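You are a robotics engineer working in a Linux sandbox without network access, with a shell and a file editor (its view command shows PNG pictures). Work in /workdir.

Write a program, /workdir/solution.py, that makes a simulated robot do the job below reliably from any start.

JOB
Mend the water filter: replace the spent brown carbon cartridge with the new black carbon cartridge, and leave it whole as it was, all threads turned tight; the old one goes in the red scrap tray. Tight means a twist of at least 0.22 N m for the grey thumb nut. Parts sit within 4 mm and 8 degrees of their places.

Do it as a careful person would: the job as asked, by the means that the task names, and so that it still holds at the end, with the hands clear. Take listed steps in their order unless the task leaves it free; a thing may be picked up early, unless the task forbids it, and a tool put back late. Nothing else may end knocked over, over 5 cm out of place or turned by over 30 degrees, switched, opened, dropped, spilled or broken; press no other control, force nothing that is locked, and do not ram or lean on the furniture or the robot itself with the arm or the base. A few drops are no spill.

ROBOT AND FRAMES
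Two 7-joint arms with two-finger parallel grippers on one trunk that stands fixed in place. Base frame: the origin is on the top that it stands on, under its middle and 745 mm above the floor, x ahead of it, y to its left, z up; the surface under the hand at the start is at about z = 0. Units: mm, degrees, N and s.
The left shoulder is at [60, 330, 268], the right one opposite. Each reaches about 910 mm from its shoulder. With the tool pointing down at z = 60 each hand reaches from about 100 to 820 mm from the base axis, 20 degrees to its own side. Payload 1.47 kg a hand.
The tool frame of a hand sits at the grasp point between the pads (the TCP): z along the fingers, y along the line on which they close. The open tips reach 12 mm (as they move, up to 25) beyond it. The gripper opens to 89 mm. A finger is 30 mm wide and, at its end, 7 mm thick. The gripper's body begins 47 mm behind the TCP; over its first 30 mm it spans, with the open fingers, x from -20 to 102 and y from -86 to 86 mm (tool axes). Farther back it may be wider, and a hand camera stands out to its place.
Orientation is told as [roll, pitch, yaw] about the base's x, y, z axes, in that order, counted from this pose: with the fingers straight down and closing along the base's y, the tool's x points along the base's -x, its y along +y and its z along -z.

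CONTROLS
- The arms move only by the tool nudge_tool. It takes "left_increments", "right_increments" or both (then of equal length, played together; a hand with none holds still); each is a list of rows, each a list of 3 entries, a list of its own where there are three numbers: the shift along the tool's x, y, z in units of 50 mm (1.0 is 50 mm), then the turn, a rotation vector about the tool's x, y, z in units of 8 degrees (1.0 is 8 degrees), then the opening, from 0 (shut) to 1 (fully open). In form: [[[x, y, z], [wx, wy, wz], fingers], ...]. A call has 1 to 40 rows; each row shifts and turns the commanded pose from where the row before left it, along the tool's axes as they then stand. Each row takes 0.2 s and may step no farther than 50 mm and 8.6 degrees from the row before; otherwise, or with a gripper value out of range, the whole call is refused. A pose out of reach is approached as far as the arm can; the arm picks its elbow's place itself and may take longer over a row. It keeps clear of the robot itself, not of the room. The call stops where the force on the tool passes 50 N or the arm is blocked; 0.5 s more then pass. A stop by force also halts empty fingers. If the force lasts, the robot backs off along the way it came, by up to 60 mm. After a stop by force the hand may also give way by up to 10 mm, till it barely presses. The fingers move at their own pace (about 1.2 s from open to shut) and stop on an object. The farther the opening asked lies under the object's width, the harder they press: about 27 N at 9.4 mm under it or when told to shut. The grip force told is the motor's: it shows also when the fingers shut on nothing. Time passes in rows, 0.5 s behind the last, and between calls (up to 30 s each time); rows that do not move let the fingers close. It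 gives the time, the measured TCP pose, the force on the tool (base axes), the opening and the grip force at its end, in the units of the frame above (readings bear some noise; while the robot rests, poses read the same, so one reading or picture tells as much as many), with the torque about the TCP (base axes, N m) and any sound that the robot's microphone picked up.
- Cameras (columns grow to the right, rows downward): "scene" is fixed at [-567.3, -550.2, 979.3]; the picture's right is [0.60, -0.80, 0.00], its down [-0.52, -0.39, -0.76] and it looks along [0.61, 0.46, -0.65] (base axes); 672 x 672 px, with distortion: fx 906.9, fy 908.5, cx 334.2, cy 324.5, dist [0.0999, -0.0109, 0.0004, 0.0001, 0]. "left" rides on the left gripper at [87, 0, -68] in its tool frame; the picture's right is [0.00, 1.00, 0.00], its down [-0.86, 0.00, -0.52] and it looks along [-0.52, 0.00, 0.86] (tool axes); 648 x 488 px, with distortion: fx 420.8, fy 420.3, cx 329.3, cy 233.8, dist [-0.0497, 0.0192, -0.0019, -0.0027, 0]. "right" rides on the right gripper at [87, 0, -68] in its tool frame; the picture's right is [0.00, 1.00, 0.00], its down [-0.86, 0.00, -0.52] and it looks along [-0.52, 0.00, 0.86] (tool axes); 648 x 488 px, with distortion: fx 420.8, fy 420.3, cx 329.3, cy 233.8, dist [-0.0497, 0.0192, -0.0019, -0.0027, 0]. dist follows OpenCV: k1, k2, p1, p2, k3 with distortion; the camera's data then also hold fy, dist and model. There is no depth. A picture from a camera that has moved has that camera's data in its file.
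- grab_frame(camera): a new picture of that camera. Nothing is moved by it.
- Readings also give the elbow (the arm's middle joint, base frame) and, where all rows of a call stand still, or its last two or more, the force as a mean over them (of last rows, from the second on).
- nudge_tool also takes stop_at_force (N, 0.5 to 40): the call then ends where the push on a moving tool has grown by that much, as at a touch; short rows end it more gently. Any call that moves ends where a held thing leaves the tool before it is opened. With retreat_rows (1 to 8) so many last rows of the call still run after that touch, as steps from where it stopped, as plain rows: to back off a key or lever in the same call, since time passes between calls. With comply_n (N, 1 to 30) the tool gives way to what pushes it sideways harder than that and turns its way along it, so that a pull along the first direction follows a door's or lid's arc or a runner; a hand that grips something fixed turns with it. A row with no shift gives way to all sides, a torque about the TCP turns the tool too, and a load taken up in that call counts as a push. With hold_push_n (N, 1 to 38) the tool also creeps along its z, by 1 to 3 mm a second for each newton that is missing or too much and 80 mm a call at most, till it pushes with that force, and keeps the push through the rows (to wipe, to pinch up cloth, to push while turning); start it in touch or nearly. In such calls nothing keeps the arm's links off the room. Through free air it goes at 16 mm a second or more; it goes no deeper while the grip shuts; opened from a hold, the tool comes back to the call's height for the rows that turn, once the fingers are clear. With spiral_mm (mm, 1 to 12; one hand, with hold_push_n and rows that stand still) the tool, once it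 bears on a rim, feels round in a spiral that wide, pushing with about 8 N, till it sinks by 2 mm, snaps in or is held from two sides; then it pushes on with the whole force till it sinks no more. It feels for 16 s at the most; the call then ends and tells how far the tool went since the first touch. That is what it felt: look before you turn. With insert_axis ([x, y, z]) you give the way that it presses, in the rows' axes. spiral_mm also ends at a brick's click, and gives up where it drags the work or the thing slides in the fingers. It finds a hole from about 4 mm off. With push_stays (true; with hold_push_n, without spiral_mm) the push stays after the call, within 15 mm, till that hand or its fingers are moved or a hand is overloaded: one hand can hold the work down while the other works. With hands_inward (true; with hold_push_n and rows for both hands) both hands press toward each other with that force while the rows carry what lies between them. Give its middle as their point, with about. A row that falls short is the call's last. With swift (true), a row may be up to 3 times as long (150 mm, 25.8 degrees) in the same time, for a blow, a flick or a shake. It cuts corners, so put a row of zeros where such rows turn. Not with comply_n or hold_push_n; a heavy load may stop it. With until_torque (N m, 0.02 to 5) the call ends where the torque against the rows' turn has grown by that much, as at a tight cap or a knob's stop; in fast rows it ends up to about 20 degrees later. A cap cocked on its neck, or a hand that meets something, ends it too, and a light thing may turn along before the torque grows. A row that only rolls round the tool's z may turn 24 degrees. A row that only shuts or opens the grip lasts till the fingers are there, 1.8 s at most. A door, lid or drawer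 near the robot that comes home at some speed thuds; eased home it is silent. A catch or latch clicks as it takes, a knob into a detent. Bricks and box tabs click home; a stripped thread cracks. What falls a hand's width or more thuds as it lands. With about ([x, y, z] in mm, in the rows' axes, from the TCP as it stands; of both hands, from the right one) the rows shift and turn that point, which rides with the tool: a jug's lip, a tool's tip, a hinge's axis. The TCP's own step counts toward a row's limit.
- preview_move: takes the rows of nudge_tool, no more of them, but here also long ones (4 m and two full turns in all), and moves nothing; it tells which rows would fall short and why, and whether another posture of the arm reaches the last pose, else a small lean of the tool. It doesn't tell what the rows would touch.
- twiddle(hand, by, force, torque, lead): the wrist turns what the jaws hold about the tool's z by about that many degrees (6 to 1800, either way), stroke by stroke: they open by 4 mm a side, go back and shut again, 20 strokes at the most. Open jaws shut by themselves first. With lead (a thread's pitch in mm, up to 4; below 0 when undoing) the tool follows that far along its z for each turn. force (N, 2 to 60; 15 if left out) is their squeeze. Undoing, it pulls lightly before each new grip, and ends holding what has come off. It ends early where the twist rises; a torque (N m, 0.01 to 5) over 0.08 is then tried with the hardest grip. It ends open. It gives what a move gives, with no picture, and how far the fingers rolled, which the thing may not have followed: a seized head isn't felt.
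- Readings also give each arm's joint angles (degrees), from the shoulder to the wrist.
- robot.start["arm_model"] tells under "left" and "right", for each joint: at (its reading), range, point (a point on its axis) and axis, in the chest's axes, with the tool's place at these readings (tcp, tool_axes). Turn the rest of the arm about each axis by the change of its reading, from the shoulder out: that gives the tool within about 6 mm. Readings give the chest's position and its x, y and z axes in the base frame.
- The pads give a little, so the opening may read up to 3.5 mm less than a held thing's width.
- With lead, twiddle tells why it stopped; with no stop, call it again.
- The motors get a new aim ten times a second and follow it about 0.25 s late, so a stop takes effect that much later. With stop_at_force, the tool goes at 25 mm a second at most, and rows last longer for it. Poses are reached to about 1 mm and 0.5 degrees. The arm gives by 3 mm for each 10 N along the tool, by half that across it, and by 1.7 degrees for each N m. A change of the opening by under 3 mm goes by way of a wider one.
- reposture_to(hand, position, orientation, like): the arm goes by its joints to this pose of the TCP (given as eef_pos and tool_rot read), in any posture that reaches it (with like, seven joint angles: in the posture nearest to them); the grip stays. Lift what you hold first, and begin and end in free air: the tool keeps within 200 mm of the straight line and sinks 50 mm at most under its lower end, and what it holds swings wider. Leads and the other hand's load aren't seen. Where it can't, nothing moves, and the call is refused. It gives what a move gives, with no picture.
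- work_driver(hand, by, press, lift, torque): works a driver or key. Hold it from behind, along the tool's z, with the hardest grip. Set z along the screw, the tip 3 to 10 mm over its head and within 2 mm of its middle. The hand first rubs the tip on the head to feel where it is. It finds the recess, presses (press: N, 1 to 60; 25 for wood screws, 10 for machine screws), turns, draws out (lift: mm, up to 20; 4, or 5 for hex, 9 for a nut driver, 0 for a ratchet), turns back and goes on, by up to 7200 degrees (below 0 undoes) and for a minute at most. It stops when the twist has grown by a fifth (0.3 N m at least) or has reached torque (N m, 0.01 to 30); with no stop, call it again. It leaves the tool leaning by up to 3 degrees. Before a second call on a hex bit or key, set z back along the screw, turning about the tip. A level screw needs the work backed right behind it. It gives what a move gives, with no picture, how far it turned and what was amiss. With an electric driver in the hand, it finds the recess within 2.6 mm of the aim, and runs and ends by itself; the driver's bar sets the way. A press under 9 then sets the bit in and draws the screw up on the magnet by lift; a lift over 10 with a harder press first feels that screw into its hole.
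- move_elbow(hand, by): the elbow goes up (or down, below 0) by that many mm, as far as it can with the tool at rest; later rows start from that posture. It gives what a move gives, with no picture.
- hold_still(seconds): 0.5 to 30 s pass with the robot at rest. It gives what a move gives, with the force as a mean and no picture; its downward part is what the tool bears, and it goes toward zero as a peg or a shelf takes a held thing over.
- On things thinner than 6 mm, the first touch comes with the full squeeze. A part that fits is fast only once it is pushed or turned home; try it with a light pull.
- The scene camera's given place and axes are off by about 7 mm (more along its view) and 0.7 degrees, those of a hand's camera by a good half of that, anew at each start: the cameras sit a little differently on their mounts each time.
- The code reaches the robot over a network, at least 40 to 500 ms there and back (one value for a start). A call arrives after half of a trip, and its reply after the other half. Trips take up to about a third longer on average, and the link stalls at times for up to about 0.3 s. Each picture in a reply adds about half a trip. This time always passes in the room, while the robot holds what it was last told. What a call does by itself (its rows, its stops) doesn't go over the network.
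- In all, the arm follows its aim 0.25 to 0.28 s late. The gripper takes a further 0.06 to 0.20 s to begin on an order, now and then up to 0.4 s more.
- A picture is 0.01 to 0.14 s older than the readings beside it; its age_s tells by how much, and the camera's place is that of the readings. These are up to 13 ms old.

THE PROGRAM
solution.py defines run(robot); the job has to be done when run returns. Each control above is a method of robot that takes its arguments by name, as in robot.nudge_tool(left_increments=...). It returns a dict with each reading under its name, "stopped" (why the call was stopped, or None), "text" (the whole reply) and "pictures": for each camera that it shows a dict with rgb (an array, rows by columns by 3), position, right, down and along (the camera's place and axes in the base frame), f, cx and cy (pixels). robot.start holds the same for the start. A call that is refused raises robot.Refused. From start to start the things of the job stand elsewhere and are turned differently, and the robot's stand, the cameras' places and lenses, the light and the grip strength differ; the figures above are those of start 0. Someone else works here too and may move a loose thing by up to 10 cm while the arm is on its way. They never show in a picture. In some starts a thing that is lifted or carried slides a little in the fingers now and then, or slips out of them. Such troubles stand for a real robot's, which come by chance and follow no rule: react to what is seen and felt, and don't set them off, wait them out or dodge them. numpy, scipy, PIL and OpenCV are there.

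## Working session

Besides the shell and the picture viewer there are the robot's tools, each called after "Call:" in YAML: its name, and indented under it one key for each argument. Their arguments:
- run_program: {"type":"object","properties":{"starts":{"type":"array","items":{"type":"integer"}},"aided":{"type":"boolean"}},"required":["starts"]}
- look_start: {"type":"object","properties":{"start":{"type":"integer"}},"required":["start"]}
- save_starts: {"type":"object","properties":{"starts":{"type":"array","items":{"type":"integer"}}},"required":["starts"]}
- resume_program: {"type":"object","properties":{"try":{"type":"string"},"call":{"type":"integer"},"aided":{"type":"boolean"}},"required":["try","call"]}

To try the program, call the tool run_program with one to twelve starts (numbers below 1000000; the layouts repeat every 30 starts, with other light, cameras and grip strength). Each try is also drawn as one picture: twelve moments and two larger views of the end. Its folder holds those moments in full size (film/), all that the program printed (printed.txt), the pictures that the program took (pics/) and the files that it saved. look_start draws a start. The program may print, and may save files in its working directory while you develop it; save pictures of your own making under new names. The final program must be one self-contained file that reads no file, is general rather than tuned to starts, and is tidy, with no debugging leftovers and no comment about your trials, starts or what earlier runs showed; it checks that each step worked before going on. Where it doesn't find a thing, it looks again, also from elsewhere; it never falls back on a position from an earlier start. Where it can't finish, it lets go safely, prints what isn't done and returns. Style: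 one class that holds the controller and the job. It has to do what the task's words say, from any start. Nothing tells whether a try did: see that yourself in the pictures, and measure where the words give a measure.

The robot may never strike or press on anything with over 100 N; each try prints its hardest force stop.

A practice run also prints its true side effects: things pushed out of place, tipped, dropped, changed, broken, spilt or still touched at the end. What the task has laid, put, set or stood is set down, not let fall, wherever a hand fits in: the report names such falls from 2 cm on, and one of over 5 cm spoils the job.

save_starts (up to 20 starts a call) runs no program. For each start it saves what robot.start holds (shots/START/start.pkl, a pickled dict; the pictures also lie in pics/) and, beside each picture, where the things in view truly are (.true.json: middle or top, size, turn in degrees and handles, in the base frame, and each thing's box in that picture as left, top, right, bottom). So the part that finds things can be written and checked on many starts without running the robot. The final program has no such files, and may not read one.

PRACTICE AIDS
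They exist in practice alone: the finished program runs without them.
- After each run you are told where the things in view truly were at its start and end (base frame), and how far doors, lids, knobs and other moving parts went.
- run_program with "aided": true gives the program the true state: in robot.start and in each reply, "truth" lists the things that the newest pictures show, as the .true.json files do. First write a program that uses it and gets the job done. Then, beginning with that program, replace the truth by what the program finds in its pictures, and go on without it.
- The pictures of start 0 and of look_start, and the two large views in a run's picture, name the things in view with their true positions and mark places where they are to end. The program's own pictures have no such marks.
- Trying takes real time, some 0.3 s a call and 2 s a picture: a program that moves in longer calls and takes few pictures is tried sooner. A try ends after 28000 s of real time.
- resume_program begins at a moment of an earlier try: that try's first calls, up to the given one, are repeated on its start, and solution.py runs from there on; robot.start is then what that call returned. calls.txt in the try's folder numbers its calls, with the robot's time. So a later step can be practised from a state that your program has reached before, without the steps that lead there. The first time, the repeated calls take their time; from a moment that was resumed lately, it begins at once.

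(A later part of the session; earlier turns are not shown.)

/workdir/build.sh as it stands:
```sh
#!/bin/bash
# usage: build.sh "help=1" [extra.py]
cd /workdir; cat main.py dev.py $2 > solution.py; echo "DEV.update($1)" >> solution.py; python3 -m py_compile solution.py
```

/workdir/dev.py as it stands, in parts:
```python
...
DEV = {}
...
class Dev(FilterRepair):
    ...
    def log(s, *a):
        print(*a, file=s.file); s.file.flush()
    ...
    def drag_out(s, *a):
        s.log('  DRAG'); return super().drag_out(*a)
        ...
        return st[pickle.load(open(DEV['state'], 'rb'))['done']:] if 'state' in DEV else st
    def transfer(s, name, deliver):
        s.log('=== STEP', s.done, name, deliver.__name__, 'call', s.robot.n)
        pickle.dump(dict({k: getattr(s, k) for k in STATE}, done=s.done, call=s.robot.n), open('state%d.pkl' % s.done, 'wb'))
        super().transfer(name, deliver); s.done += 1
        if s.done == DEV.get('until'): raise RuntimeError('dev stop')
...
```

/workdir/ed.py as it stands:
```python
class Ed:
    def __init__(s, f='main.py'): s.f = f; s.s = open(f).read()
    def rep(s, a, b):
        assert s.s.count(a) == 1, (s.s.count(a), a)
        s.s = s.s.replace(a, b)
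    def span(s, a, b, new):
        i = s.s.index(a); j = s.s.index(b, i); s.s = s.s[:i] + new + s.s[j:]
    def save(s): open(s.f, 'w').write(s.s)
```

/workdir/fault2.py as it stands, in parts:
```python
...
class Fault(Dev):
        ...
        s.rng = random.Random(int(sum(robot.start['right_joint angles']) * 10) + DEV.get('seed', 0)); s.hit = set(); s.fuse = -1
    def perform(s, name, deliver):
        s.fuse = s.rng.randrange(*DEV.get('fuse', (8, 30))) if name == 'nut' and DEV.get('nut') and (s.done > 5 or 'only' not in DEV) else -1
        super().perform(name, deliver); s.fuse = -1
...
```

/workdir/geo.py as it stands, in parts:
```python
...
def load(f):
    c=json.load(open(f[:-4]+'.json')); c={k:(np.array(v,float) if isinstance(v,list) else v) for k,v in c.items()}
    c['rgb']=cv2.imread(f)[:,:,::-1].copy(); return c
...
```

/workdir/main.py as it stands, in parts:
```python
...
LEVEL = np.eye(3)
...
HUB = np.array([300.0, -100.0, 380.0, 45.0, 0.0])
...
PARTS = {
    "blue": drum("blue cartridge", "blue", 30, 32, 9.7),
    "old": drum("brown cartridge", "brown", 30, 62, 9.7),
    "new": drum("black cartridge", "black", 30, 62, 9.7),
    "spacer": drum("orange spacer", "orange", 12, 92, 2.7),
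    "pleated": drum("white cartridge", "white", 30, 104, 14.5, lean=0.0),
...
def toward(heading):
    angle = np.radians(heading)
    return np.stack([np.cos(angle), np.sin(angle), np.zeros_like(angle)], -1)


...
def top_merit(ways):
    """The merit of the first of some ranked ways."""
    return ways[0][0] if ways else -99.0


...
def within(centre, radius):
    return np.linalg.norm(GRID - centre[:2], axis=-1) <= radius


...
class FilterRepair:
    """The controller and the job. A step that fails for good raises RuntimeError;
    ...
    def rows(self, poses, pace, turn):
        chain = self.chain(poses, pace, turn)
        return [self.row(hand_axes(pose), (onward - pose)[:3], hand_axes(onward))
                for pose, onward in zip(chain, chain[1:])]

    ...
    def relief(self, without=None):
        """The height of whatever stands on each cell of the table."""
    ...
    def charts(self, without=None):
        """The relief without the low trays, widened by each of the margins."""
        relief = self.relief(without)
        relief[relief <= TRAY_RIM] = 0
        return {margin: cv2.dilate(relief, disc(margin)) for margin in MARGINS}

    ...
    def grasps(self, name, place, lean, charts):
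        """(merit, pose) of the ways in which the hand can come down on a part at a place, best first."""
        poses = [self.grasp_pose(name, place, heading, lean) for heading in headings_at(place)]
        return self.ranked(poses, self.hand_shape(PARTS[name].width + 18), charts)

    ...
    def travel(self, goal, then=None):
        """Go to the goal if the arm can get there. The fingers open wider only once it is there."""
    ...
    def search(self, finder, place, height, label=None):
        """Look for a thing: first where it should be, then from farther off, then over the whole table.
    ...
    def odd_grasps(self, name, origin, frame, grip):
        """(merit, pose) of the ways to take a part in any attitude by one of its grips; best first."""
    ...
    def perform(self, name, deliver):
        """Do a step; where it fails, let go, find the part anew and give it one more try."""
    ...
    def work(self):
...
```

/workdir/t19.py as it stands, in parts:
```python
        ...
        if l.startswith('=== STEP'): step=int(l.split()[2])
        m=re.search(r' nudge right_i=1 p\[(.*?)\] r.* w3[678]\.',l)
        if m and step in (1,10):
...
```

```bash
cd /workdir && sed -n '193,345p' runs/041_start4/log.txt | grep -vE " photo$|   best 1" | sed -E 's/nudge right_i=//; s/, /,/g; s/ q\[.*e[0-9]+//' | grep -vE "^[0-9]+ t=[0-9/]+ 1 p" | cut -c1-150
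```

```text
=== STEP 11 nut install call 410
412 t=627/244 5 p[209.2,-31.9,249.9] r[0,0,-116] F[0.1,-0.3,0.6] T0.0 w47.3 
  FILTER housing [208.9 -30.9   0. ] blue [209. -32.  32.] base [218.0,-26.0,91.0] -59.0
417 t=634/248 13 p[71.8,104.1,88.4] r[0,0,-92] F[-0.2,-0.2,-0.8] T-0.02 w69.7 
  PART nut [ 71.8 103.2   0. ] true [ 72. 103.   0.] guess [ 71.  104.2   0. ] tilt 0 q (0.89,0.69)
420 t=637/251 3 p[72.9,103.8,48.5] r[0,0,-92] F[-0.3,-0.5,-0.6] T0.01 w55.6 
422 t=639/253 5 stop_at=4.0 p[71.4,102.6,27.1] r[0,0,-92] F[-0.2,-0.2,0.0] T-0.01 w55.6 
424 t=642/255 4 p[71.8,102.1,62.8] r[0,0,-92] F[0.8,0.6,0.1] T-0.01 w37.2 
426 t=645/257 11 p[160.5,17.1,217.8] r[0,0,-107] F[-0.6,0.3,-0.2] T0.01 w24.1 heard: thud | stopped in row 9 (right hand): the held thing left the too
  SLIP nut [160.  17. 218.  73.  -0.]
429 t=648/259 4 p[159.1,17.1,249.0] r[0,1,-106] F[0.1,0.1,0.0] T0.03 w55.6 
434 t=661/273 9 p[32.2,60.9,174.8] r[0,0,-116] F[0.2,-0.6,0.2] T0.03 w88.5 
438 t=666/276 13 p[30.6,58.9,226.8] r[-1,0,-176] F[-0.3,-0.3,-0.3] T0.03 w88.5 
439 t=667/277 move_ hand=right by=300.0 p[30.6,58.9,226.7] r[-1,0,-176] F[0.6,-0.4,0.1] T0.0 w88.5 right hand out of reach,approached as far as the ar
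   best 2 1.35  (array([31.,59., 6.]),array([ 0.01,-0.03, 1.  ]))
   hole 5.50
  INSPECT nut [31. 59.  0.] (array([31.4,59.5, 7. ]),180,0) true [31.0,59.0,7.0] 180 -86.0
  HOVER 0 None [] []
  RESCUE nut call 441
443 t=677/287 18 p[33.1,68.8,138.6] r[0,-10,-105] F[0.1,-0.1,0.2] T-0.01 w49.6 
  HOVER 1 [34. 68. 28. 75. 10.] [-62] [-62]
446 t=684/290 23 stop_at=4.0 p[33.7,67.8,27.5] r[0,-9,-105] F[-1.3,-0.3,0.7] T0.0 w49.6 
448 t=686/292 1 stop_at=8.0 p[32.8,67.9,41.7] r[0,-9,-105] F[-0.9,0.1,-0.3] T-0.02 w37.4 
449 t=688/293 1 stop_at=5.0 p[41.6,67.6,41.9] r[0,-9,-105] F[-0.4,-1.1,1.1] T0.01 w37.4 
450 t=689/295 2 stop_at=8.0 p[42.3,67.4,72.4] r[0,-9,-105] F[-0.4,-1.2,0.0] T0.01 w37.4 
  LIFT True (38,[(70,np.float64(5.0)),(71,np.float64(10.0))])
452 t=695/301 20 p[285.2,-133.4,68.3] r[0,-5,-149] F[-0.7,0.8,-0.4] T-0.02 w37.4 
453 t=698/303 12 stop_at=4.0 p[286.7,-132.3,28.1] r[0,-5,-149] F[0.0,-1.1,0.5] T0.02 w37.0 stopped in row 11 (right hand): the force on the tool chang
455 t=701/305 4 p[286.6,-133.7,59.4] r[0,-5,-149] F[-0.6,-0.9,0.8] T0.01 w55.1 
457 t=704/306 10 p[279.8,-138.2,250.2] r[0,0,-138] F[-0.6,-0.6,-0.4] T-0.02 w55.1 
462 t=716/321 5 p[278.9,-136.6,143.4] r[0,0,-138] F[-0.4,-0.2,-0.3] T0.01 w88.7 
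466 t=720/326 10 p[278.3,-138.0,144.3] r[0,0,161] F[-0.3,0.8,0.3] T0.0 w88.7 
   best 2 1.39  (array([ 280.,-137.,   6.]),array([-0.03,-0.02,-1.  ]))
   hole 5.46
  INSPECT nut [ 279. -137.    0.] (array([ 279.8,-136.5,   7. ]),180,0) true [280.0,-136.0,7.0] 180 -132.0
  HOVER 0 None [] []
  RESCUE nut call 468
470 t=730/335 24 p[278.1,-149.7,59.2] r[0,50,-90] F[0.4,-0.3,0.6] T0.02 w50.0 
471 t=733/337 move_ hand=right by=300.0 p[278.0,-149.7,59.0] r[0,50,-90] F[0.7,0.6,-0.6] T0.0 w50.0 right hand out of reach,approached as far as the a
  HOVER 363 [ 280. -147.   29.   90.  -50.] [-29] [-29]
473 t=735/339 6 stop_at=4.0 p[280.1,-145.8,29.5] r[0,50,-90] F[-0.1,0.8,-0.2] T0.03 w50.0 
477 t=740/342 1 stop_at=8.0 p[279.3,-146.8,41.9] r[0,50,-90] F[0.6,-0.2,-0.2] T0.01 w37.1 
478 t=741/343 1 stop_at=5.0 p[279.3,-146.8,41.8] r[0,50,-90] F[0.2,-0.6,-1.0] T0.0 w37.1 
479 t=743/345 2 stop_at=8.0 p[279.2,-146.1,71.4] r[0,50,-90] F[0.2,-0.2,-0.5] T-0.02 w37.1 
  LIFT True (38,[(36,np.float64(35.0)),(38,np.float64(30.0)),(74,np.float64(-45.0))])
481 t=750/355 16 p[376.5,-281.7,69.9] r[1,-35,-45] F[0.2,-0.2,0.1] T0.0 w37.1 
482 t=752/358 12 stop_at=4.0 p[377.1,-281.6,31.4] r[1,-35,-44] F[-0.5,0.3,1.3] T-0.01 w37.1 stopped in row 10 (right hand): the force on the tool chan
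484 t=755/360 4 p[377.4,-282.5,61.5] r[1,-35,-44] F[-0.4,-0.1,0.1] T0.01 w55.2 
486 t=760/363 16 p[386.8,-292.8,250.3] r[0,0,-83] F[0.5,-0.6,0.1] T0.0 w55.2 
491 t=770/374 5 p[388.9,-297.7,145.2] r[0,0,-84] F[0.2,-0.5,0.6] T0.01 w88.9 
495 t=774/377 10 p[390.0,-296.3,144.3] r[0,1,-144] F[-0.1,0.5,0.0] T-0.04 w88.9 
   best 2 1.37  (array([ 391.,-295.,  19.]),array([ 0.72,-0.7 , 0.01]))
  INSPECT nut [ 391. -296.    0.] (array([ 390.9,-295.4,  19.2]),90,-44) true [391.0,-295.0,19.0] 90 -134.0
  HOVER 0 None [] []
  RESCUE nut call 497
499 t=782/385 16 p[398.4,-301.8,72.2] r[0,-20,136] F[-0.4,0.3,0.7] T0.02 w50.1 
  HOVER 327 [ 398. -302.   32.  -44.   20.] [15] [15]
500 t=785/386 9 stop_at=4.0 p[398.1,-301.5,31.6] r[0,-20,136] F[0.4,0.2,0.1] T-0.03 w50.1 
503 t=788/389 1 stop_at=8.0 p[398.2,-302.3,46.0] r[0,-20,136] F[-0.3,-0.8,-1.0] T0.02 w36.9 
504 t=789/390 1 stop_at=5.0 p[398.1,-302.3,45.8] r[0,-20,136] F[0.0,1.0,0.0] T0.01 w36.9 
505 t=791/392 1 stop_at=8.0 p[398.5,-303.0,76.3] r[0,-20,136] F[-0.2,-0.1,0.4] T-0.01 w36.9 
  LIFT True (38,[(14,np.float64(-35.0)),(32,np.float64(20.0)),(34,np.float64(15.0))])
507 t=795/396 11 p[387.8,-295.7,70.3] r[0,35,156] F[-0.6,-0.3,-0.4] T0.02 w36.9 
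508 t=796/398 move_ hand=right by=300.0 p[387.6,-295.8,70.2] r[0,35,156] F[0.1,0.1,-1.0] T-0.03 w36.9 right hand out of reach,approached as far as the
509 t=799/400 12 stop_at=4.0 p[389.3,-295.4,31.0] r[0,35,156] F[-0.2,0.3,1.3] T-0.02 w36.9 stopped in row 11 (right hand): the force on the tool chang
511 t=802/402 4 p[388.5,-295.4,61.7] r[0,35,156] F[0.8,-0.6,0.5] T0.01 w54.9 
513 t=806/404 14 p[389.9,-297.2,250.2] r[-1,0,156] F[0.4,-0.4,0.3] T0.0 w54.9 
518 t=817/416 5 p[392.8,-298.2,144.2] r[0,0,156] F[0.0,0.1,-0.3] T-0.03 w88.9 
522 t=821/420 10 p[393.2,-297.6,143.9] r[0,0,96] F[-0.5,0.0,1.0] T0.02 w88.9 
   best 2 1.31  (array([ 394.,-298.,   7.]),array([ 0.05,-0.06,-1.  ]))
   hole 4.73
  INSPECT nut [ 393. -297.    0.] (array([ 394.2,-297.5,   7. ]),0,0) true [394.0,-297.0,7.0] 0 -160.0
526 t=828/426 18 p[208.3,-33.9,251.4] r[0,0,153] F[0.6,0.6,1.1] T0.01 w88.9 
  FILTER housing [209.6 -31.8   0. ] blue [209. -32.  32.] base [218.0,-26.0,91.0] -59.0
530 t=834/431 18 p[394.0,-298.5,87.5] r[0,0,-175] F[-0.1,-0.7,-0.5] T0.0 w70.0 
531 t=835/431 move_ hand=right by=300.0 p[394.0,-298.3,87.7] r[0,0,-175] F[-0.1,0.8,-0.2] T-0.01 w70.0 right hand out of reach,approached as far as th
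  PART nut [ 394.  -297.2    0. ] true [ 394. -297.    0.] guess [ 394.2 -297.5    0. ] tilt 0 q (0.88,0.64)
534 t=838/434 3 p[393.6,-297.5,48.0] r[0,0,-175] F[-0.5,0.0,0.0] T0.05 w56.2 
535 t=840/435 5 stop_at=4.0 p[394.9,-297.1,28.5] r[0,0,-175] F[-0.3,-0.4,0.2] T0.01 w56.2 
539 t=844/439 4 p[392.8,-297.4,63.0] r[0,0,-175] F[-0.1,0.0,0.1] T0.03 w37.1 
541 t=849/443 16 p[209.2,-33.7,229.6] r[0,1,-117] F[0.3,-0.9,0.6] T-0.02 w37.1 
  HOLD nut prior [209.8 -33.6 201.8] fit [209.8 -33.6 201.8] true [209. -34. 202.] tilt 1 lean -0.2
   fit [-1.18  0.13] [0.5]
  INPLACE True
544 t=851/446 2 p[209.2,-33.8,215.3] r[0,1,-117] F[-0.5,0.8,0.2] T-0.01 w37.1 
```

```bash
cd /workdir && python3 - <<'E'
import glob,re
import numpy as np
n=0;rows=[]
for f in sorted(glob.glob('runs/*/log.txt')):
    txt=open(f).read()
    if 'STEP 11' not in txt or 'STEP 0' not in txt: continue
    n+=1; seen=set(); slipped=set()
    for l in txt.split('\n'):
        m=re.search(r'SLIP (\w+)',l)
        if m: slipped.add(m[1])
        m=re.search(r'PART (\w+) (None|\[.*?\]) true \[(.*?)\] guess \[(.*?)\]',l)
        if m and m[1] not in slipped:
            t=np.array(m[3].split(),float); g=np.array(m[4].split(),float)
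            d=np.linalg.norm((t-g)[:2])
            if 15<d<130 and m[1] not in seen and abs(g[0]-180)+abs(g[1]+60)>1:
                seen.add(m[1]); rows.append((f.split('/')[1],m[1],g[:2].round(),t[:2],round(d)))
print(n,len(rows))
for r in rows: print(*r)
E
```

```text
67 13
016_start40 spacer [ 183. -313.] [ 145. -259.] 66
016_start73 new [  26. -197.] [  15. -145.] 53
019_start37 cap [265.  24.] [171.  33.] 94
019_start54 pleated [137.  56.] [ 90. 127.] 85
021_start66 spacer [ 103. -152.] [ 72. -84.] 75
028_start1 new [ 235. -244.] [ 248. -216.] 30
028_start10 cap [200. 138.] [230. 191.] 62
032_start125 spacer [  88. -167.] [  -6. -171.] 94
032_start127 nut [151.  73.] [129. 154.] 84
032_start129 cap [ 104. -104.] [108. -27.] 77
038_start8 new [ 296. -238.] [ 241. -227.] 56
040_start22 nut [167.  74.] [231. 103.] 70
040_start4 new [ 163. -239.] [  77. -189.] 100
```

```bash
cd /workdir && cat > t23.py <<'E'
import pickle,sys,glob,numpy as np,cv2,random,time
from types import SimpleNamespace
from main import *
rng=random.Random(int(sys.argv[1]))
R=SimpleNamespace(start={'right_eef_pos':[300,0,300],'right_tool_rot':[0,0,0],'right_gripper_width':89})
files=[f for f in glob.glob('runs/03[2-9]*/state*.pkl')+glob.glob('runs/040*/state*.pkl') if int(f.split('state')[1][:-4]) in range(6,12)]
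order=['new','spacer','pleated','housing','nut','cap']
cnt={}; bad=[]
t0=time.time()
while time.time()-t0<float(sys.argv[2]):
    f=rng.choice(files); st=pickle.load(open(f,'rb'))
    s=FilterRepair(R); s.__dict__.update(st); name=order[st['done']-6]
    if name not in s.lying: continue
    place=s.lying[name]+rng.uniform(30,100)*toward(np.float64(rng.uniform(0,360))); place[2]=0
    rel=s.relief(name)
    if rel[within(place,PARTS[name].radius+4)].max()>0: continue
    s.lying[name]=place; spec=PARTS[name]
    if s.grasps(name,place,spec.lean,s.charts(name)): k='plain'
    else:
        odd=max(top_merit(s.odd_grasps(name,place,LEVEL,g)) for g in spec.grips)
        blockers=[]
        for o in list(s.lying):
            if o in (name,'old'): continue
            p=s.lying.pop(o)
            if s.grasps(name,place,spec.lean,s.charts(name)): blockers.append(o)
            s.lying[o]=p
        k='odd' if odd>-99 else 'drag'
        if k=='drag': print(k,f,name,place.round(),'blockers',blockers,flush=True)
        k+='+b' if blockers else ''
    cnt[k]=cnt.get(k,0)+1
print(cnt)
E
(timeout 500 python3 t23.py 1 300 > o1.txt 2>&1 &) ; timeout 500 python3 t23.py 2 300 > o2.txt 2>&1; sleep 8; cat o1.txt o2.txt | cut -c1-150 | tail -60
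```

```text
drag runs/037_start14/state11.pkl cap [120.  56.   0.] blockers []
drag runs/040_start1/state7.pkl spacer [ 161. -424.    0.] blockers []
drag runs/032_start129/state10.pkl nut [ -8. 109.   0.] blockers []
drag runs/040_start13/state7.pkl spacer [ 156. -357.    0.] blockers []
drag runs/040_start4/state7.pkl spacer [ 133. -399.    0.] blockers []
drag runs/040_start22/state7.pkl spacer [ 142. -420.    0.] blockers []
drag runs/032_start129/state7.pkl spacer [ 161. -383.    0.] blockers []
drag runs/032_start124/state7.pkl spacer [ 169. -429.    0.] blockers []
drag runs/040_start22/state7.pkl spacer [ 197. -435.    0.] blockers []
drag runs/037_start14/state7.pkl spacer [ 200. -428.    0.] blockers []
drag runs/032_start127/state7.pkl spacer [ 78. 228.   0.] blockers []
drag runs/032_start131/state7.pkl spacer [ 138. -453.    0.] blockers []
drag runs/037_start14/state7.pkl spacer [ 120. -422.    0.] blockers []
drag runs/032_start127/state7.pkl spacer [ -0. 116.   0.] blockers []
drag runs/032_start125/state8.pkl pleated [245. -56.   0.] blockers ['housing']
drag runs/037_start20/state7.pkl spacer [ 169. -431.    0.] blockers []
drag runs/040_start1/state7.pkl spacer [ 149. -430.    0.] blockers []
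drag runs/040_start9/state7.pkl spacer [ 175. -391.    0.] blockers []
drag runs/040_start1/state7.pkl spacer [ 165. -423.    0.] blockers []
drag runs/032_start18/state7.pkl spacer [ 181. -383.    0.] blockers []
{'plain': 525, 'odd': 113, 'odd+b': 5, 'drag': 19, 'drag+b': 1}
drag runs/040_start22/state7.pkl spacer [ 123. -403.    0.] blockers []
drag runs/032_start121/state7.pkl spacer [56. 60.  0.] blockers []
drag runs/032_start123/state11.pkl cap [92. 44.  0.] blockers []
drag runs/032_start121/state7.pkl spacer [110. -12.   0.] blockers []
drag runs/040_start4/state7.pkl spacer [ 209. -438.    0.] blockers []
drag runs/038_start9/state11.pkl cap [ 68. 250.   0.] blockers []
drag runs/037_start20/state7.pkl spacer [ 154. -402.    0.] blockers []
drag runs/037_start4/state7.pkl spacer [ 157. -431.    0.] blockers []
drag runs/032_start122/state7.pkl spacer [ 30. -75.   0.] blockers []
drag runs/040_start1/state7.pkl spacer [ 167. -421.    0.] blockers []
drag runs/037_start4/state6.pkl new [  78. -193.    0.] blockers ['housing']
drag runs/037_start20/state7.pkl spacer [ 156. -416.    0.] blockers []
drag runs/040_start9/state7.pkl spacer [ 155. -360.    0.] blockers []
drag runs/040_start9/state11.pkl cap [ 94. 246.   0.] blockers []
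drag runs/040_start4/state7.pkl spacer [ 148. -430.    0.] blockers []
drag runs/032_start124/state7.pkl spacer [ 178. -431.    0.] blockers []
drag runs/040_start9/state7.pkl spacer [ 161. -365.    0.] blockers []
{'plain': 427, 'drag': 16, 'odd': 105, 'odd+b': 14, 'drag+b': 1}
```

```bash
cd /workdir && python3 - <<'E'
from ed import Ed
e=Ed('dev.py')
e.rep("    def transfer(s, name, deliver):\n        s.log('=== STEP'","    def perform(s, name, deliver):\n        s.log('=== STEP'")
e.rep("super().transfer(name, deliver); s.done += 1","super().perform(name, deliver); s.done += 1")
e.save()
E
cat > shove.py <<'E'


# ---- practice only: push a parked part to an awkward place
class Shove(Dev):
    def survey(s):
        name = DEV['name']; old = s.lying[name].copy(); pull = np.r_[np.array(DEV['to']) - old[:2], 0, 0, 0]
        s.pulls = lambda *a: [pull]
        s.drag_out(name, old, LEVEL); del s.pulls
        s.travel(HUB); s.log('  SHOVED')
def run(robot):
    d = Shove(robot)
    try: d.work()
    except Exception:
        d.log(traceback.format_exc()); print(traceback.format_exc()[-600:])
E
for r in 040_start22 040_start9 040_start1; do python3 - <<E
import pickle
st=pickle.load(open('runs/$r/state7.pkl','rb')); print('$r',st['call'],{k:v.round() for k,v in st['lying'].items()})
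E
done
```

```text
040_start22 264 {'cap': array([264.,  40.,   0.]), 'nut': array([167.,  73.,   0.]), 'housing': array([ 73., 105.,   0.]), 'pleated': array([ 375., -344.,    0.]), 'spacer': array([ 216., -377.,    0.]), 'old': array([267., 239.,   4.])}
040_start9 281 {'cap': array([ 72., 168.,   0.]), 'nut': array([ 327., -233.,    0.]), 'housing': array([  71., -104.,    0.]), 'pleated': array([ 406., -264.,    0.]), 'spacer': array([ 228., -344.,    0.]), 'old': array([218., 263.,   4.])}
040_start1 266 {'cap': array([281.,  56.,   0.]), 'nut': array([ 71., 104.,   0.]), 'housing': array([  72., -121.,    0.]), 'pleated': array([ 360., -280.,    0.]), 'spacer': array([ 199., -393.,    0.]), 'old': array([258., 188.,   4.])}
```

```bash
cd /workdir && ./build.sh "state='/workdir/runs/040_start22/state7.pkl',call=264,until=8,name='spacer',to=(145,-420)" shove.py
```

```text
(no output)
```

Call:
resume_program:
  try: "040_start22"
  call: 264
  aided: true

```text
start 22: the program ran to its end; ended at 1006 s after 441 calls; force stops 0; side effects: none; picture: runs/042_start22/film.png
truly, at the start (base frame, mm): water filter base middle [193.0, -45.0, 91.0], turned -52.0 degrees; blue mineral cartridge middle [184.0, -52.0, 47.0], turned -52.0 degrees; new black carbon cartridge middle [121.0, -240.0, 15.0], turned 5.0 degrees; orange spacer disc middle [184.0, -52.0, 98.0], turned -52.0 degrees; clear filter housing middle [184.0, -52.0, 94.0], turned -52.0 degrees; grey thumb nut middle [184.0, -52.0, 163.0], turned -52.0 degrees; yellow end cap middle [184.0, -52.0, 180.0], turned -52.0 degrees; spent brown carbon cartridge middle [184.0, -52.0, 77.0], turned -52.0 degrees; purifier scrap top [266.0, 243.0, 4.0], turned -93.0 degrees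; water filter leaflet middle [463.0, -29.0, 133.0], turned -94.0 degrees; red scrap tray middle [266.0, 243.0, 6.0], turned -93.0 degrees; green tray middle [263.0, -245.0, 6.0], turned -86.0 degrees
truly, at the end (base frame, mm): water filter base middle [193.0, -45.0, 91.0], turned -52.0 degrees; blue mineral cartridge middle [184.0, -52.0, 47.0], turned -52.0 degrees; new black carbon cartridge middle [185.0, -53.0, 77.0], turned 174.0 degrees; orange spacer disc middle [155.0, -380.0, 6.0], turned -55.0 degrees; white pleated cartridge middle [375.0, -344.0, 15.0], turned -70.0 degrees; clear filter housing middle [73.0, 104.0, 62.0], turned -29.0 degrees; grey thumb nut middle [167.0, 74.0, 7.0], turned -39.0 degrees; yellow end cap middle [264.0, 40.0, 8.0], turned -56.0 degrees; spent brown carbon cartridge middle [267.0, 239.0, 19.0], turned 35.0 degrees; purifier scrap top [266.0, 243.0, 4.0], turned -93.0 degrees; green tray middle [263.0, -245.0, 6.0], turned -86.0 degrees
 perform
    super().perform(name, deliver); s.done += 1
    ~~~~~~~~~~~~~~~^^^^^^^^^^^^^^^
  File "solution.py", line 1618, in perform
    self.transfer(name, deliver)
    ~~~~~~~~~~~~~^^^^^^^^^^^^^^^
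  File "solution.py", line 1609, in transfer
    self.rescue(name)
    ~~~~~~~~~~~^^^^^^
  File "solution.py", line 1752, in rescue
    super().rescue(name)
    ~~~~~~~~~~~~~~^^^^^^
  File "solution.py", line 1577, in rescue
    self.sight_fallen(name, self.lying[name] if missed else self.drag_out(name, origin, frame), frame[:, 2])
                            ~~~~~~~~~~^^^^^^
KeyError: 'spacer'
```

```bash
cd /workdir; cat runs/042_start22/log.txt | grep -vE " photo$|   best 1" | sed -E 's/nudge right_i=//; s/, /,/g; s/ q\[.*e[0-9]+//' | grep -vE "^[0-9]+ t=[0-9/]+ 1 p" | cut -c1-175 | head -150
```

```text
  DRAG
266 t=377/5 40 p[217.3,-379.0,72.1] r[0,-20,-167] F[-0.3,-1.3,0.0] T0.02 w0.1 
267 t=378/6 move_ hand=right by=300.0 p[217.2,-378.8,71.9] r[0,-20,-167] F[0.0,0.3,0.2] T0.01 w0.1 right hand out of reach,approached as far as the arm can: row 1
  HOVER 11 [ 219. -378.   41.   13.   20.] [9] [9]
268 t=380/8 8 stop_at=4.0 p[217.2,-378.0,39.9] r[0,-20,-167] F[-0.1,0.2,1.1] T0.0 w0.1 stopped in row 8 (right hand): the force on the tool changed by as much as was asked; th
269 t=384/11 17 hold_pu=5.0 p[146.3,-421.5,40.0] r[0,-20,-167] F[0.3,0.2,3.7] T0.03 w0.1 
270 t=386/12 5 p[145.6,-419.9,78.4] r[0,-20,-167] F[0.0,0.0,-0.1] T0.02 w0.1 
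271 t=387/13 move_ hand=right by=300.0 p[145.8,-419.9,78.7] r[0,-20,-167] F[-0.8,-0.4,-0.5] T-0.02 w0.1 right hand out of reach,approached as far as the arm can: row 1
273 t=393/16 25 p[301.0,-98.1,377.4] r[0,0,-135] F[0.0,-0.7,0.1] T0.01 w0.1 
  SHOVED
=== STEP 7 spacer install call 273
275 t=395/17 8 p[184.1,-52.6,247.7] r[0,0,-144] F[0.7,-0.6,0.3] T0.0 w0.1 
276 t=397/18 move_ hand=right by=300.0 p[184.2,-52.4,248.0] r[0,0,-144] F[0.1,0.6,0.2] T0.0 w0.1 right hand out of reach,approached as far as the arm can: row 1
  FILTER new [183.8 -52.3   0. ] blue [184. -52.  32.] base [193.0,-45.0,91.0] -52.0
281 t=405/23 20 p[217.1,-373.7,73.7] r[0,-35,-137] F[-0.4,0.2,-0.2] T-0.02 w73.9 
  PART spacer None true [ 148. -418.    0.] guess [ 216.  -376.6    0. ] tilt 0 q (0.96,0.6)
285 t=410/27 14 p[215.9,-377.5,157.7] r[0,0,-106] F[0.2,-0.7,-0.1] T-0.03 w73.9 
286 t=411/27 move_ hand=right by=300.0 p[215.8,-377.6,157.7] r[0,0,-106] F[-0.4,-0.5,-0.1] T0.01 w73.9 right hand out of reach,approached as far as the arm can: row 1
  PART spacer [ 148.5 -417.4    0. ] true [ 148. -418.    0.] guess [ 216.  -376.6    0. ] tilt 0 q (0.98,0.81)
  HOVER 0 None [] []
  RESCUE spacer call 289
291 t=418/32 15 p[192.5,-405.4,292.3] r[0,0,-164] F[-0.4,0.6,-0.5] T-0.04 w88.8 
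295 t=424/38 11 p[213.6,-355.0,184.2] r[0,0,-135] F[0.1,-0.4,-0.2] T0.0 w88.8 
299 t=429/42 16 p[191.9,-430.3,292.8] r[0,0,165] F[-0.4,-0.1,0.0] T-0.01 w88.8 
   best 2 1.58  (array([ 148.,-418.,   5.]),array([-0.03,-0.01, 1.  ]))
  INSPECT spacer [ 148. -419.    0.] (array([ 147.9,-418.5,   6. ]),0,0) true [148.0,-418.0,6.0] 0 -54.0
  HOVER 0 None [] []
  HOVER 0 None [] []
  DRAG
302 preview right hand would fall short: row 20,21,22,23 (row 20: the arm would meet the robot's body; short by 20.0 mm and 0.0 degrees; no clear posture reaches the last pose
     to [ 150. -418.   41.   25.   35.]
303 preview right hand would fall short: row 18,19,20,21 (row 18: the arm would meet the robot's body; short by 22.0 mm and 0.0 degrees; no clear posture reaches the last pose
     to [ 150. -402.   41.    5.   35.]
304 preview right hand would fall short: row 24 (row 24: the arm would meet the robot's body; short by 19.0 mm and 0.0 degrees; no clear posture reaches the last pose from her
     to [ 173. -417.   41.   45.   35.]
305 preview right hand would fall short: row 17,18 (row 17: the arm would meet the robot's body; short by 28.0 mm and 0.0 degrees; no clear posture reaches the last pose from 
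     to [ 158. -411.   41.    5.   20.]
  HOVER 47 None [] [3]
306 preview right hand would fall short: row 22,23,24 (row 22: the arm would meet the robot's body; short by 22.0 mm and 0.0 degrees; no clear posture reaches the last pose fr
     to [ 165. -417.   41.   45.   35.]
307 preview right hand would fall short: row 17,18 (row 17: the arm would meet the robot's body; short by 28.0 mm and 0.0 degrees; no clear posture reaches the last pose from 
     to [ 158. -411.   41.    5.   20.]
  HOVER 12 None [] [-3]
308 preview right hand would fall short: row 17,18,19,20 (row 17: the arm would meet the robot's body; short by 21.0 mm and 0.0 degrees; no clear posture reaches the last pose
     to [ 150. -410.   41.    5.   35.]
309 preview right hand would fall short: row 17,18 (row 17: the arm would meet the robot's body; short by 28.0 mm and 0.0 degrees; no clear posture reaches the last pose from 
     to [ 158. -411.   41.    5.   20.]
  HOVER 17 None [] [-1]
310 preview right hand would fall short: row 20,21,22,23 (row 20: the arm would meet the robot's body; short by 20.0 mm and 0.0 degrees; no clear posture reaches the last pose
     to [ 150. -418.   41.   25.   35.]
311 preview right hand would fall short: row 19,20 (row 19: the arm would meet the robot's body; short by 25.0 mm and 0.0 degrees; no clear posture reaches the last pose from 
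     to [ 158. -402.   41.    5.   35.]
312 preview right hand would fall short: row 24 (row 24: the arm would meet the robot's body; short by 19.0 mm and 0.0 degrees; no clear posture reaches the last pose from her
     to [ 173. -417.   41.   45.   35.]
313 preview right hand would fall short: row 17,18 (row 17: the arm would meet the robot's body; short by 28.0 mm and 0.0 degrees; no clear posture reaches the last pose from 
     to [ 158. -411.   41.    5.   20.]
  HOVER 59 None [] [3]
314 preview right hand would fall short: row 20,21,22,23 (row 20: the arm would meet the robot's body; short by 20.0 mm and 0.0 degrees; no clear posture reaches the last pose
     to [ 150. -418.   41.   25.   35.]
315 preview right hand would fall short: row 19,20 (row 19: the arm would meet the robot's body; short by 25.0 mm and 0.0 degrees; no clear posture reaches the last pose from 
     to [ 158. -402.   41.    5.   35.]
316 preview right hand would fall short: row 24 (row 24: the arm would meet the robot's body; short by 19.0 mm and 0.0 degrees; no clear posture reaches the last pose from her
     to [ 173. -417.   41.   45.   35.]
317 preview right hand would fall short: row 17,18 (row 17: the arm would meet the robot's body; short by 28.0 mm and 0.0 degrees; no clear posture reaches the last pose from 
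     to [ 158. -411.   41.    5.   20.]
  HOVER 60 None [] [3]
318 preview right hand would fall short: row 20,21,22,23 (row 20: the arm would meet the robot's body; short by 20.0 mm and 0.0 degrees; no clear posture reaches the last pose
     to [ 150. -418.   41.   25.   35.]
319 preview right hand would fall short: row 19,20 (row 19: the arm would meet the robot's body; short by 25.0 mm and 0.0 degrees; no clear posture reaches the last pose from 
     to [ 158. -402.   41.    5.   35.]
320 preview right hand would fall short: row 24 (row 24: the arm would meet the robot's body; short by 19.0 mm and 0.0 degrees; no clear posture reaches the last pose from her
     to [ 173. -417.   41.   45.   35.]
321 preview right hand would fall short: row 17,18 (row 17: the arm would meet the robot's body; short by 28.0 mm and 0.0 degrees; no clear posture reaches the last pose from 
     to [ 158. -411.   41.    5.   20.]
  HOVER 58 None [] [3]
322 preview right hand would fall short: row 20,21,22,23 (row 20: the arm would meet the robot's body; short by 20.0 mm and 0.0 degrees; no clear posture reaches the last pose
     to [ 150. -418.   41.   25.   35.]
323 preview right hand would fall short: row 19,20 (row 19: the arm would meet the robot's body; short by 25.0 mm and 0.0 degrees; no clear posture reaches the last pose from 
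     to [ 158. -402.   41.    5.   35.]
324 preview right hand would fall short: row 22,23,24 (row 22: the arm would meet the robot's body; short by 22.0 mm and 0.0 degrees; no clear posture reaches the last pose fr
     to [ 165. -417.   41.   45.   35.]
325 preview right hand would fall short: row 17,18 (row 17: the arm would meet the robot's body; short by 28.0 mm and 0.0 degrees; no clear posture reaches the last pose from 
     to [ 158. -411.   41.    5.   20.]
  HOVER 52 None [] [3]
326 preview right hand would fall short: row 20,21,22,23 (row 20: the arm would meet the robot's body; short by 20.0 mm and 0.0 degrees; no clear posture reaches the last pose
     to [ 150. -418.   41.   25.   35.]
327 preview right hand would fall short: row 19,20 (row 19: the arm would meet the robot's body; short by 25.0 mm and 0.0 degrees; no clear posture reaches the last pose from 
     to [ 158. -402.   41.    5.   35.]
328 preview right hand would fall short: row 24 (row 24: the arm would meet the robot's body; short by 19.0 mm and 0.0 degrees; no clear posture reaches the last pose from her
     to [ 173. -417.   41.   45.   35.]
329 preview right hand would fall short: row 17,18 (row 17: the arm would meet the robot's body; short by 28.0 mm and 0.0 degrees; no clear posture reaches the last pose from 
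     to [ 158. -411.   41.    5.   20.]
  HOVER 56 None [] [3]
330 preview right hand would fall short: row 20,21,22,23 (row 20: the arm would meet the robot's body; short by 20.0 mm and 0.0 degrees; no clear posture reaches the last pose
     to [ 150. -418.   41.   25.   35.]
331 preview right hand would fall short: row 19,20 (row 19: the arm would meet the robot's body; short by 25.0 mm and 0.0 degrees; no clear posture reaches the last pose from 
     to [ 158. -402.   41.    5.   35.]
332 preview right hand would fall short: row 24 (row 24: the arm would meet the robot's body; short by 19.0 mm and 0.0 degrees; no clear posture reaches the last pose from her
     to [ 173. -417.   41.   45.   35.]
333 preview right hand would fall short: row 17,18 (row 17: the arm would meet the robot's body; short by 28.0 mm and 0.0 degrees; no clear posture reaches the last pose from 
     to [ 158. -411.   41.    5.   20.]
  HOVER 60 None [] [3]
334 preview right hand would fall short: row 20,21,22,23 (row 20: the arm would meet the robot's body; short by 20.0 mm and 0.0 degrees; no clear posture reaches the last pose
     to [ 150. -418.   41.   25.   35.]
335 preview right hand would fall short: row 19,20 (row 19: the arm would meet the robot's body; short by 25.0 mm and 0.0 degrees; no clear posture reaches the last pose from 
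     to [ 158. -402.   41.    5.   35.]
336 preview right hand would fall short: row 24 (row 24: the arm would meet the robot's body; short by 19.0 mm and 0.0 degrees; no clear posture reaches the last pose from her
     to [ 173. -417.   41.   45.   35.]
337 preview right hand would fall short: row 17,18 (row 17: the arm would meet the robot's body; short by 28.0 mm and 0.0 degrees; no clear posture reaches the last pose from 
     to [ 158. -411.   41.    5.   20.]
  HOVER 60 None [] [3]
338 preview right hand would fall short: row 20,21,22,23 (row 20: the arm would meet the robot's body; short by 20.0 mm and 0.0 degrees; no clear posture reaches the last pose
     to [ 150. -418.   41.   25.   35.]
339 preview right hand would fall short: row 19,20 (row 19: the arm would meet the robot's body; short by 25.0 mm and 0.0 degrees; no clear posture reaches the last pose from 
     to [ 158. -402.   41.    5.   35.]
340 preview right hand would fall short: row 24 (row 24: the arm would meet the robot's body; short by 19.0 mm and 0.0 degrees; no clear posture reaches the last pose from her
     to [ 173. -417.   41.   45.   35.]
341 preview right hand would fall short: row 17,18 (row 17: the arm would meet the robot's body; short by 28.0 mm and 0.0 degrees; no clear posture reaches the last pose from 
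     to [ 158. -411.   41.    5.   20.]
  HOVER 59 None [] [3]
342 preview right hand would fall short: row 20,21,22,23 (row 20: the arm would meet the robot's body; short by 20.0 mm and 0.0 degrees; no clear posture reaches the last pose
     to [ 150. -418.   41.   25.   35.]
343 preview right hand would fall short: row 19,20 (row 19: the arm would meet the robot's body; short by 25.0 mm and 0.0 degrees; no clear posture reaches the last pose from 
     to [ 158. -402.   41.    5.   35.]
344 preview right hand would fall short: row 24 (row 24: the arm would meet the robot's body; short by 19.0 mm and 0.0 degrees; no clear posture reaches the last pose from her
     to [ 173. -417.   41.   45.   35.]
345 preview right hand would fall short: row 17,18 (row 17: the arm would meet the robot's body; short by 28.0 mm and 0.0 degrees; no clear posture reaches the last pose from 
     to [ 158. -411.   41.    5.   20.]
  HOVER 57 None [] [3]
346 preview right hand would fall short: row 20,21,22,23 (row 20: the arm would meet the robot's body; short by 20.0 mm and 0.0 degrees; no clear posture reaches the last pose
     to [ 150. -418.   41.   25.   35.]
347 preview right hand would fall short: row 19,20 (row 19: the arm would meet the robot's body; short by 25.0 mm and 0.0 degrees; no clear posture reaches the last pose from 
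     to [ 158. -402.   41.    5.   35.]
348 preview right hand would fall short: row 22,23,24 (row 22: the arm would meet the robot's body; short by 22.0 mm and 0.0 degrees; no clear posture reaches the last pose fr
     to [ 165. -417.   41.   45.   35.]
349 preview right hand would fall short: row 17,18 (row 17: the arm would meet the robot's body; short by 28.0 mm and 0.0 degrees; no clear posture reaches the last pose from 
     to [ 158. -411.   41.    5.   20.]
  HOVER 56 None [] [3]
350 preview right hand would fall short: row 20,21,22,23 (row 20: the arm would meet the robot's body; short by 20.0 mm and 0.0 degrees; no clear posture reaches the last pose
     to [ 150. -418.   41.   25.   35.]
351 preview right hand would fall short: row 19,20 (row 19: the arm would meet the robot's body; short by 25.0 mm and 0.0 degrees; no clear posture reaches the last pose from 
     to [ 158. -402.   41.    5.   35.]
352 preview right hand would fall short: row 24 (row 24: the arm would meet the robot's body; short by 19.0 mm and 0.0 degrees; no clear posture reaches the last pose from her
     to [ 173. -417.   41.   45.   35.]
354 t=454/85 14 p[167.5,-418.4,176.0] r[0,-20,-175] F[-0.5,0.0,-0.8] T0.02 w0.0 
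  HOVER 46 [ 166. -419.   41.    5.   20.] [-11] [3]
355 t=461/88 29 stop_at=4.0 p[166.8,-418.7,40.2] r[0,-20,-175] F[0.4,1.0,0.2] T0.0 w0.0 stopped in row 29 (right hand): the force on the tool changed by as much as was asked; 
356 t=464/91 9 hold_pu=5.0 p[159.6,-379.9,40.1] r[0,-20,-175] F[0.6,-1.0,4.2] T-0.04 w0.0 
357 t=465/92 4 p[157.0,-379.4,79.1] r[0,-20,-175] F[-0.4,-0.4,0.1] T-0.01 w0.0 
358 t=466/93 move_ hand=right by=300.0 p[157.0,-379.4,78.8] r[0,-20,-175] F[0.6,-0.1,0.4] T0.04 w0.0 right hand out of reach,approached as far as the arm can: row 1
```

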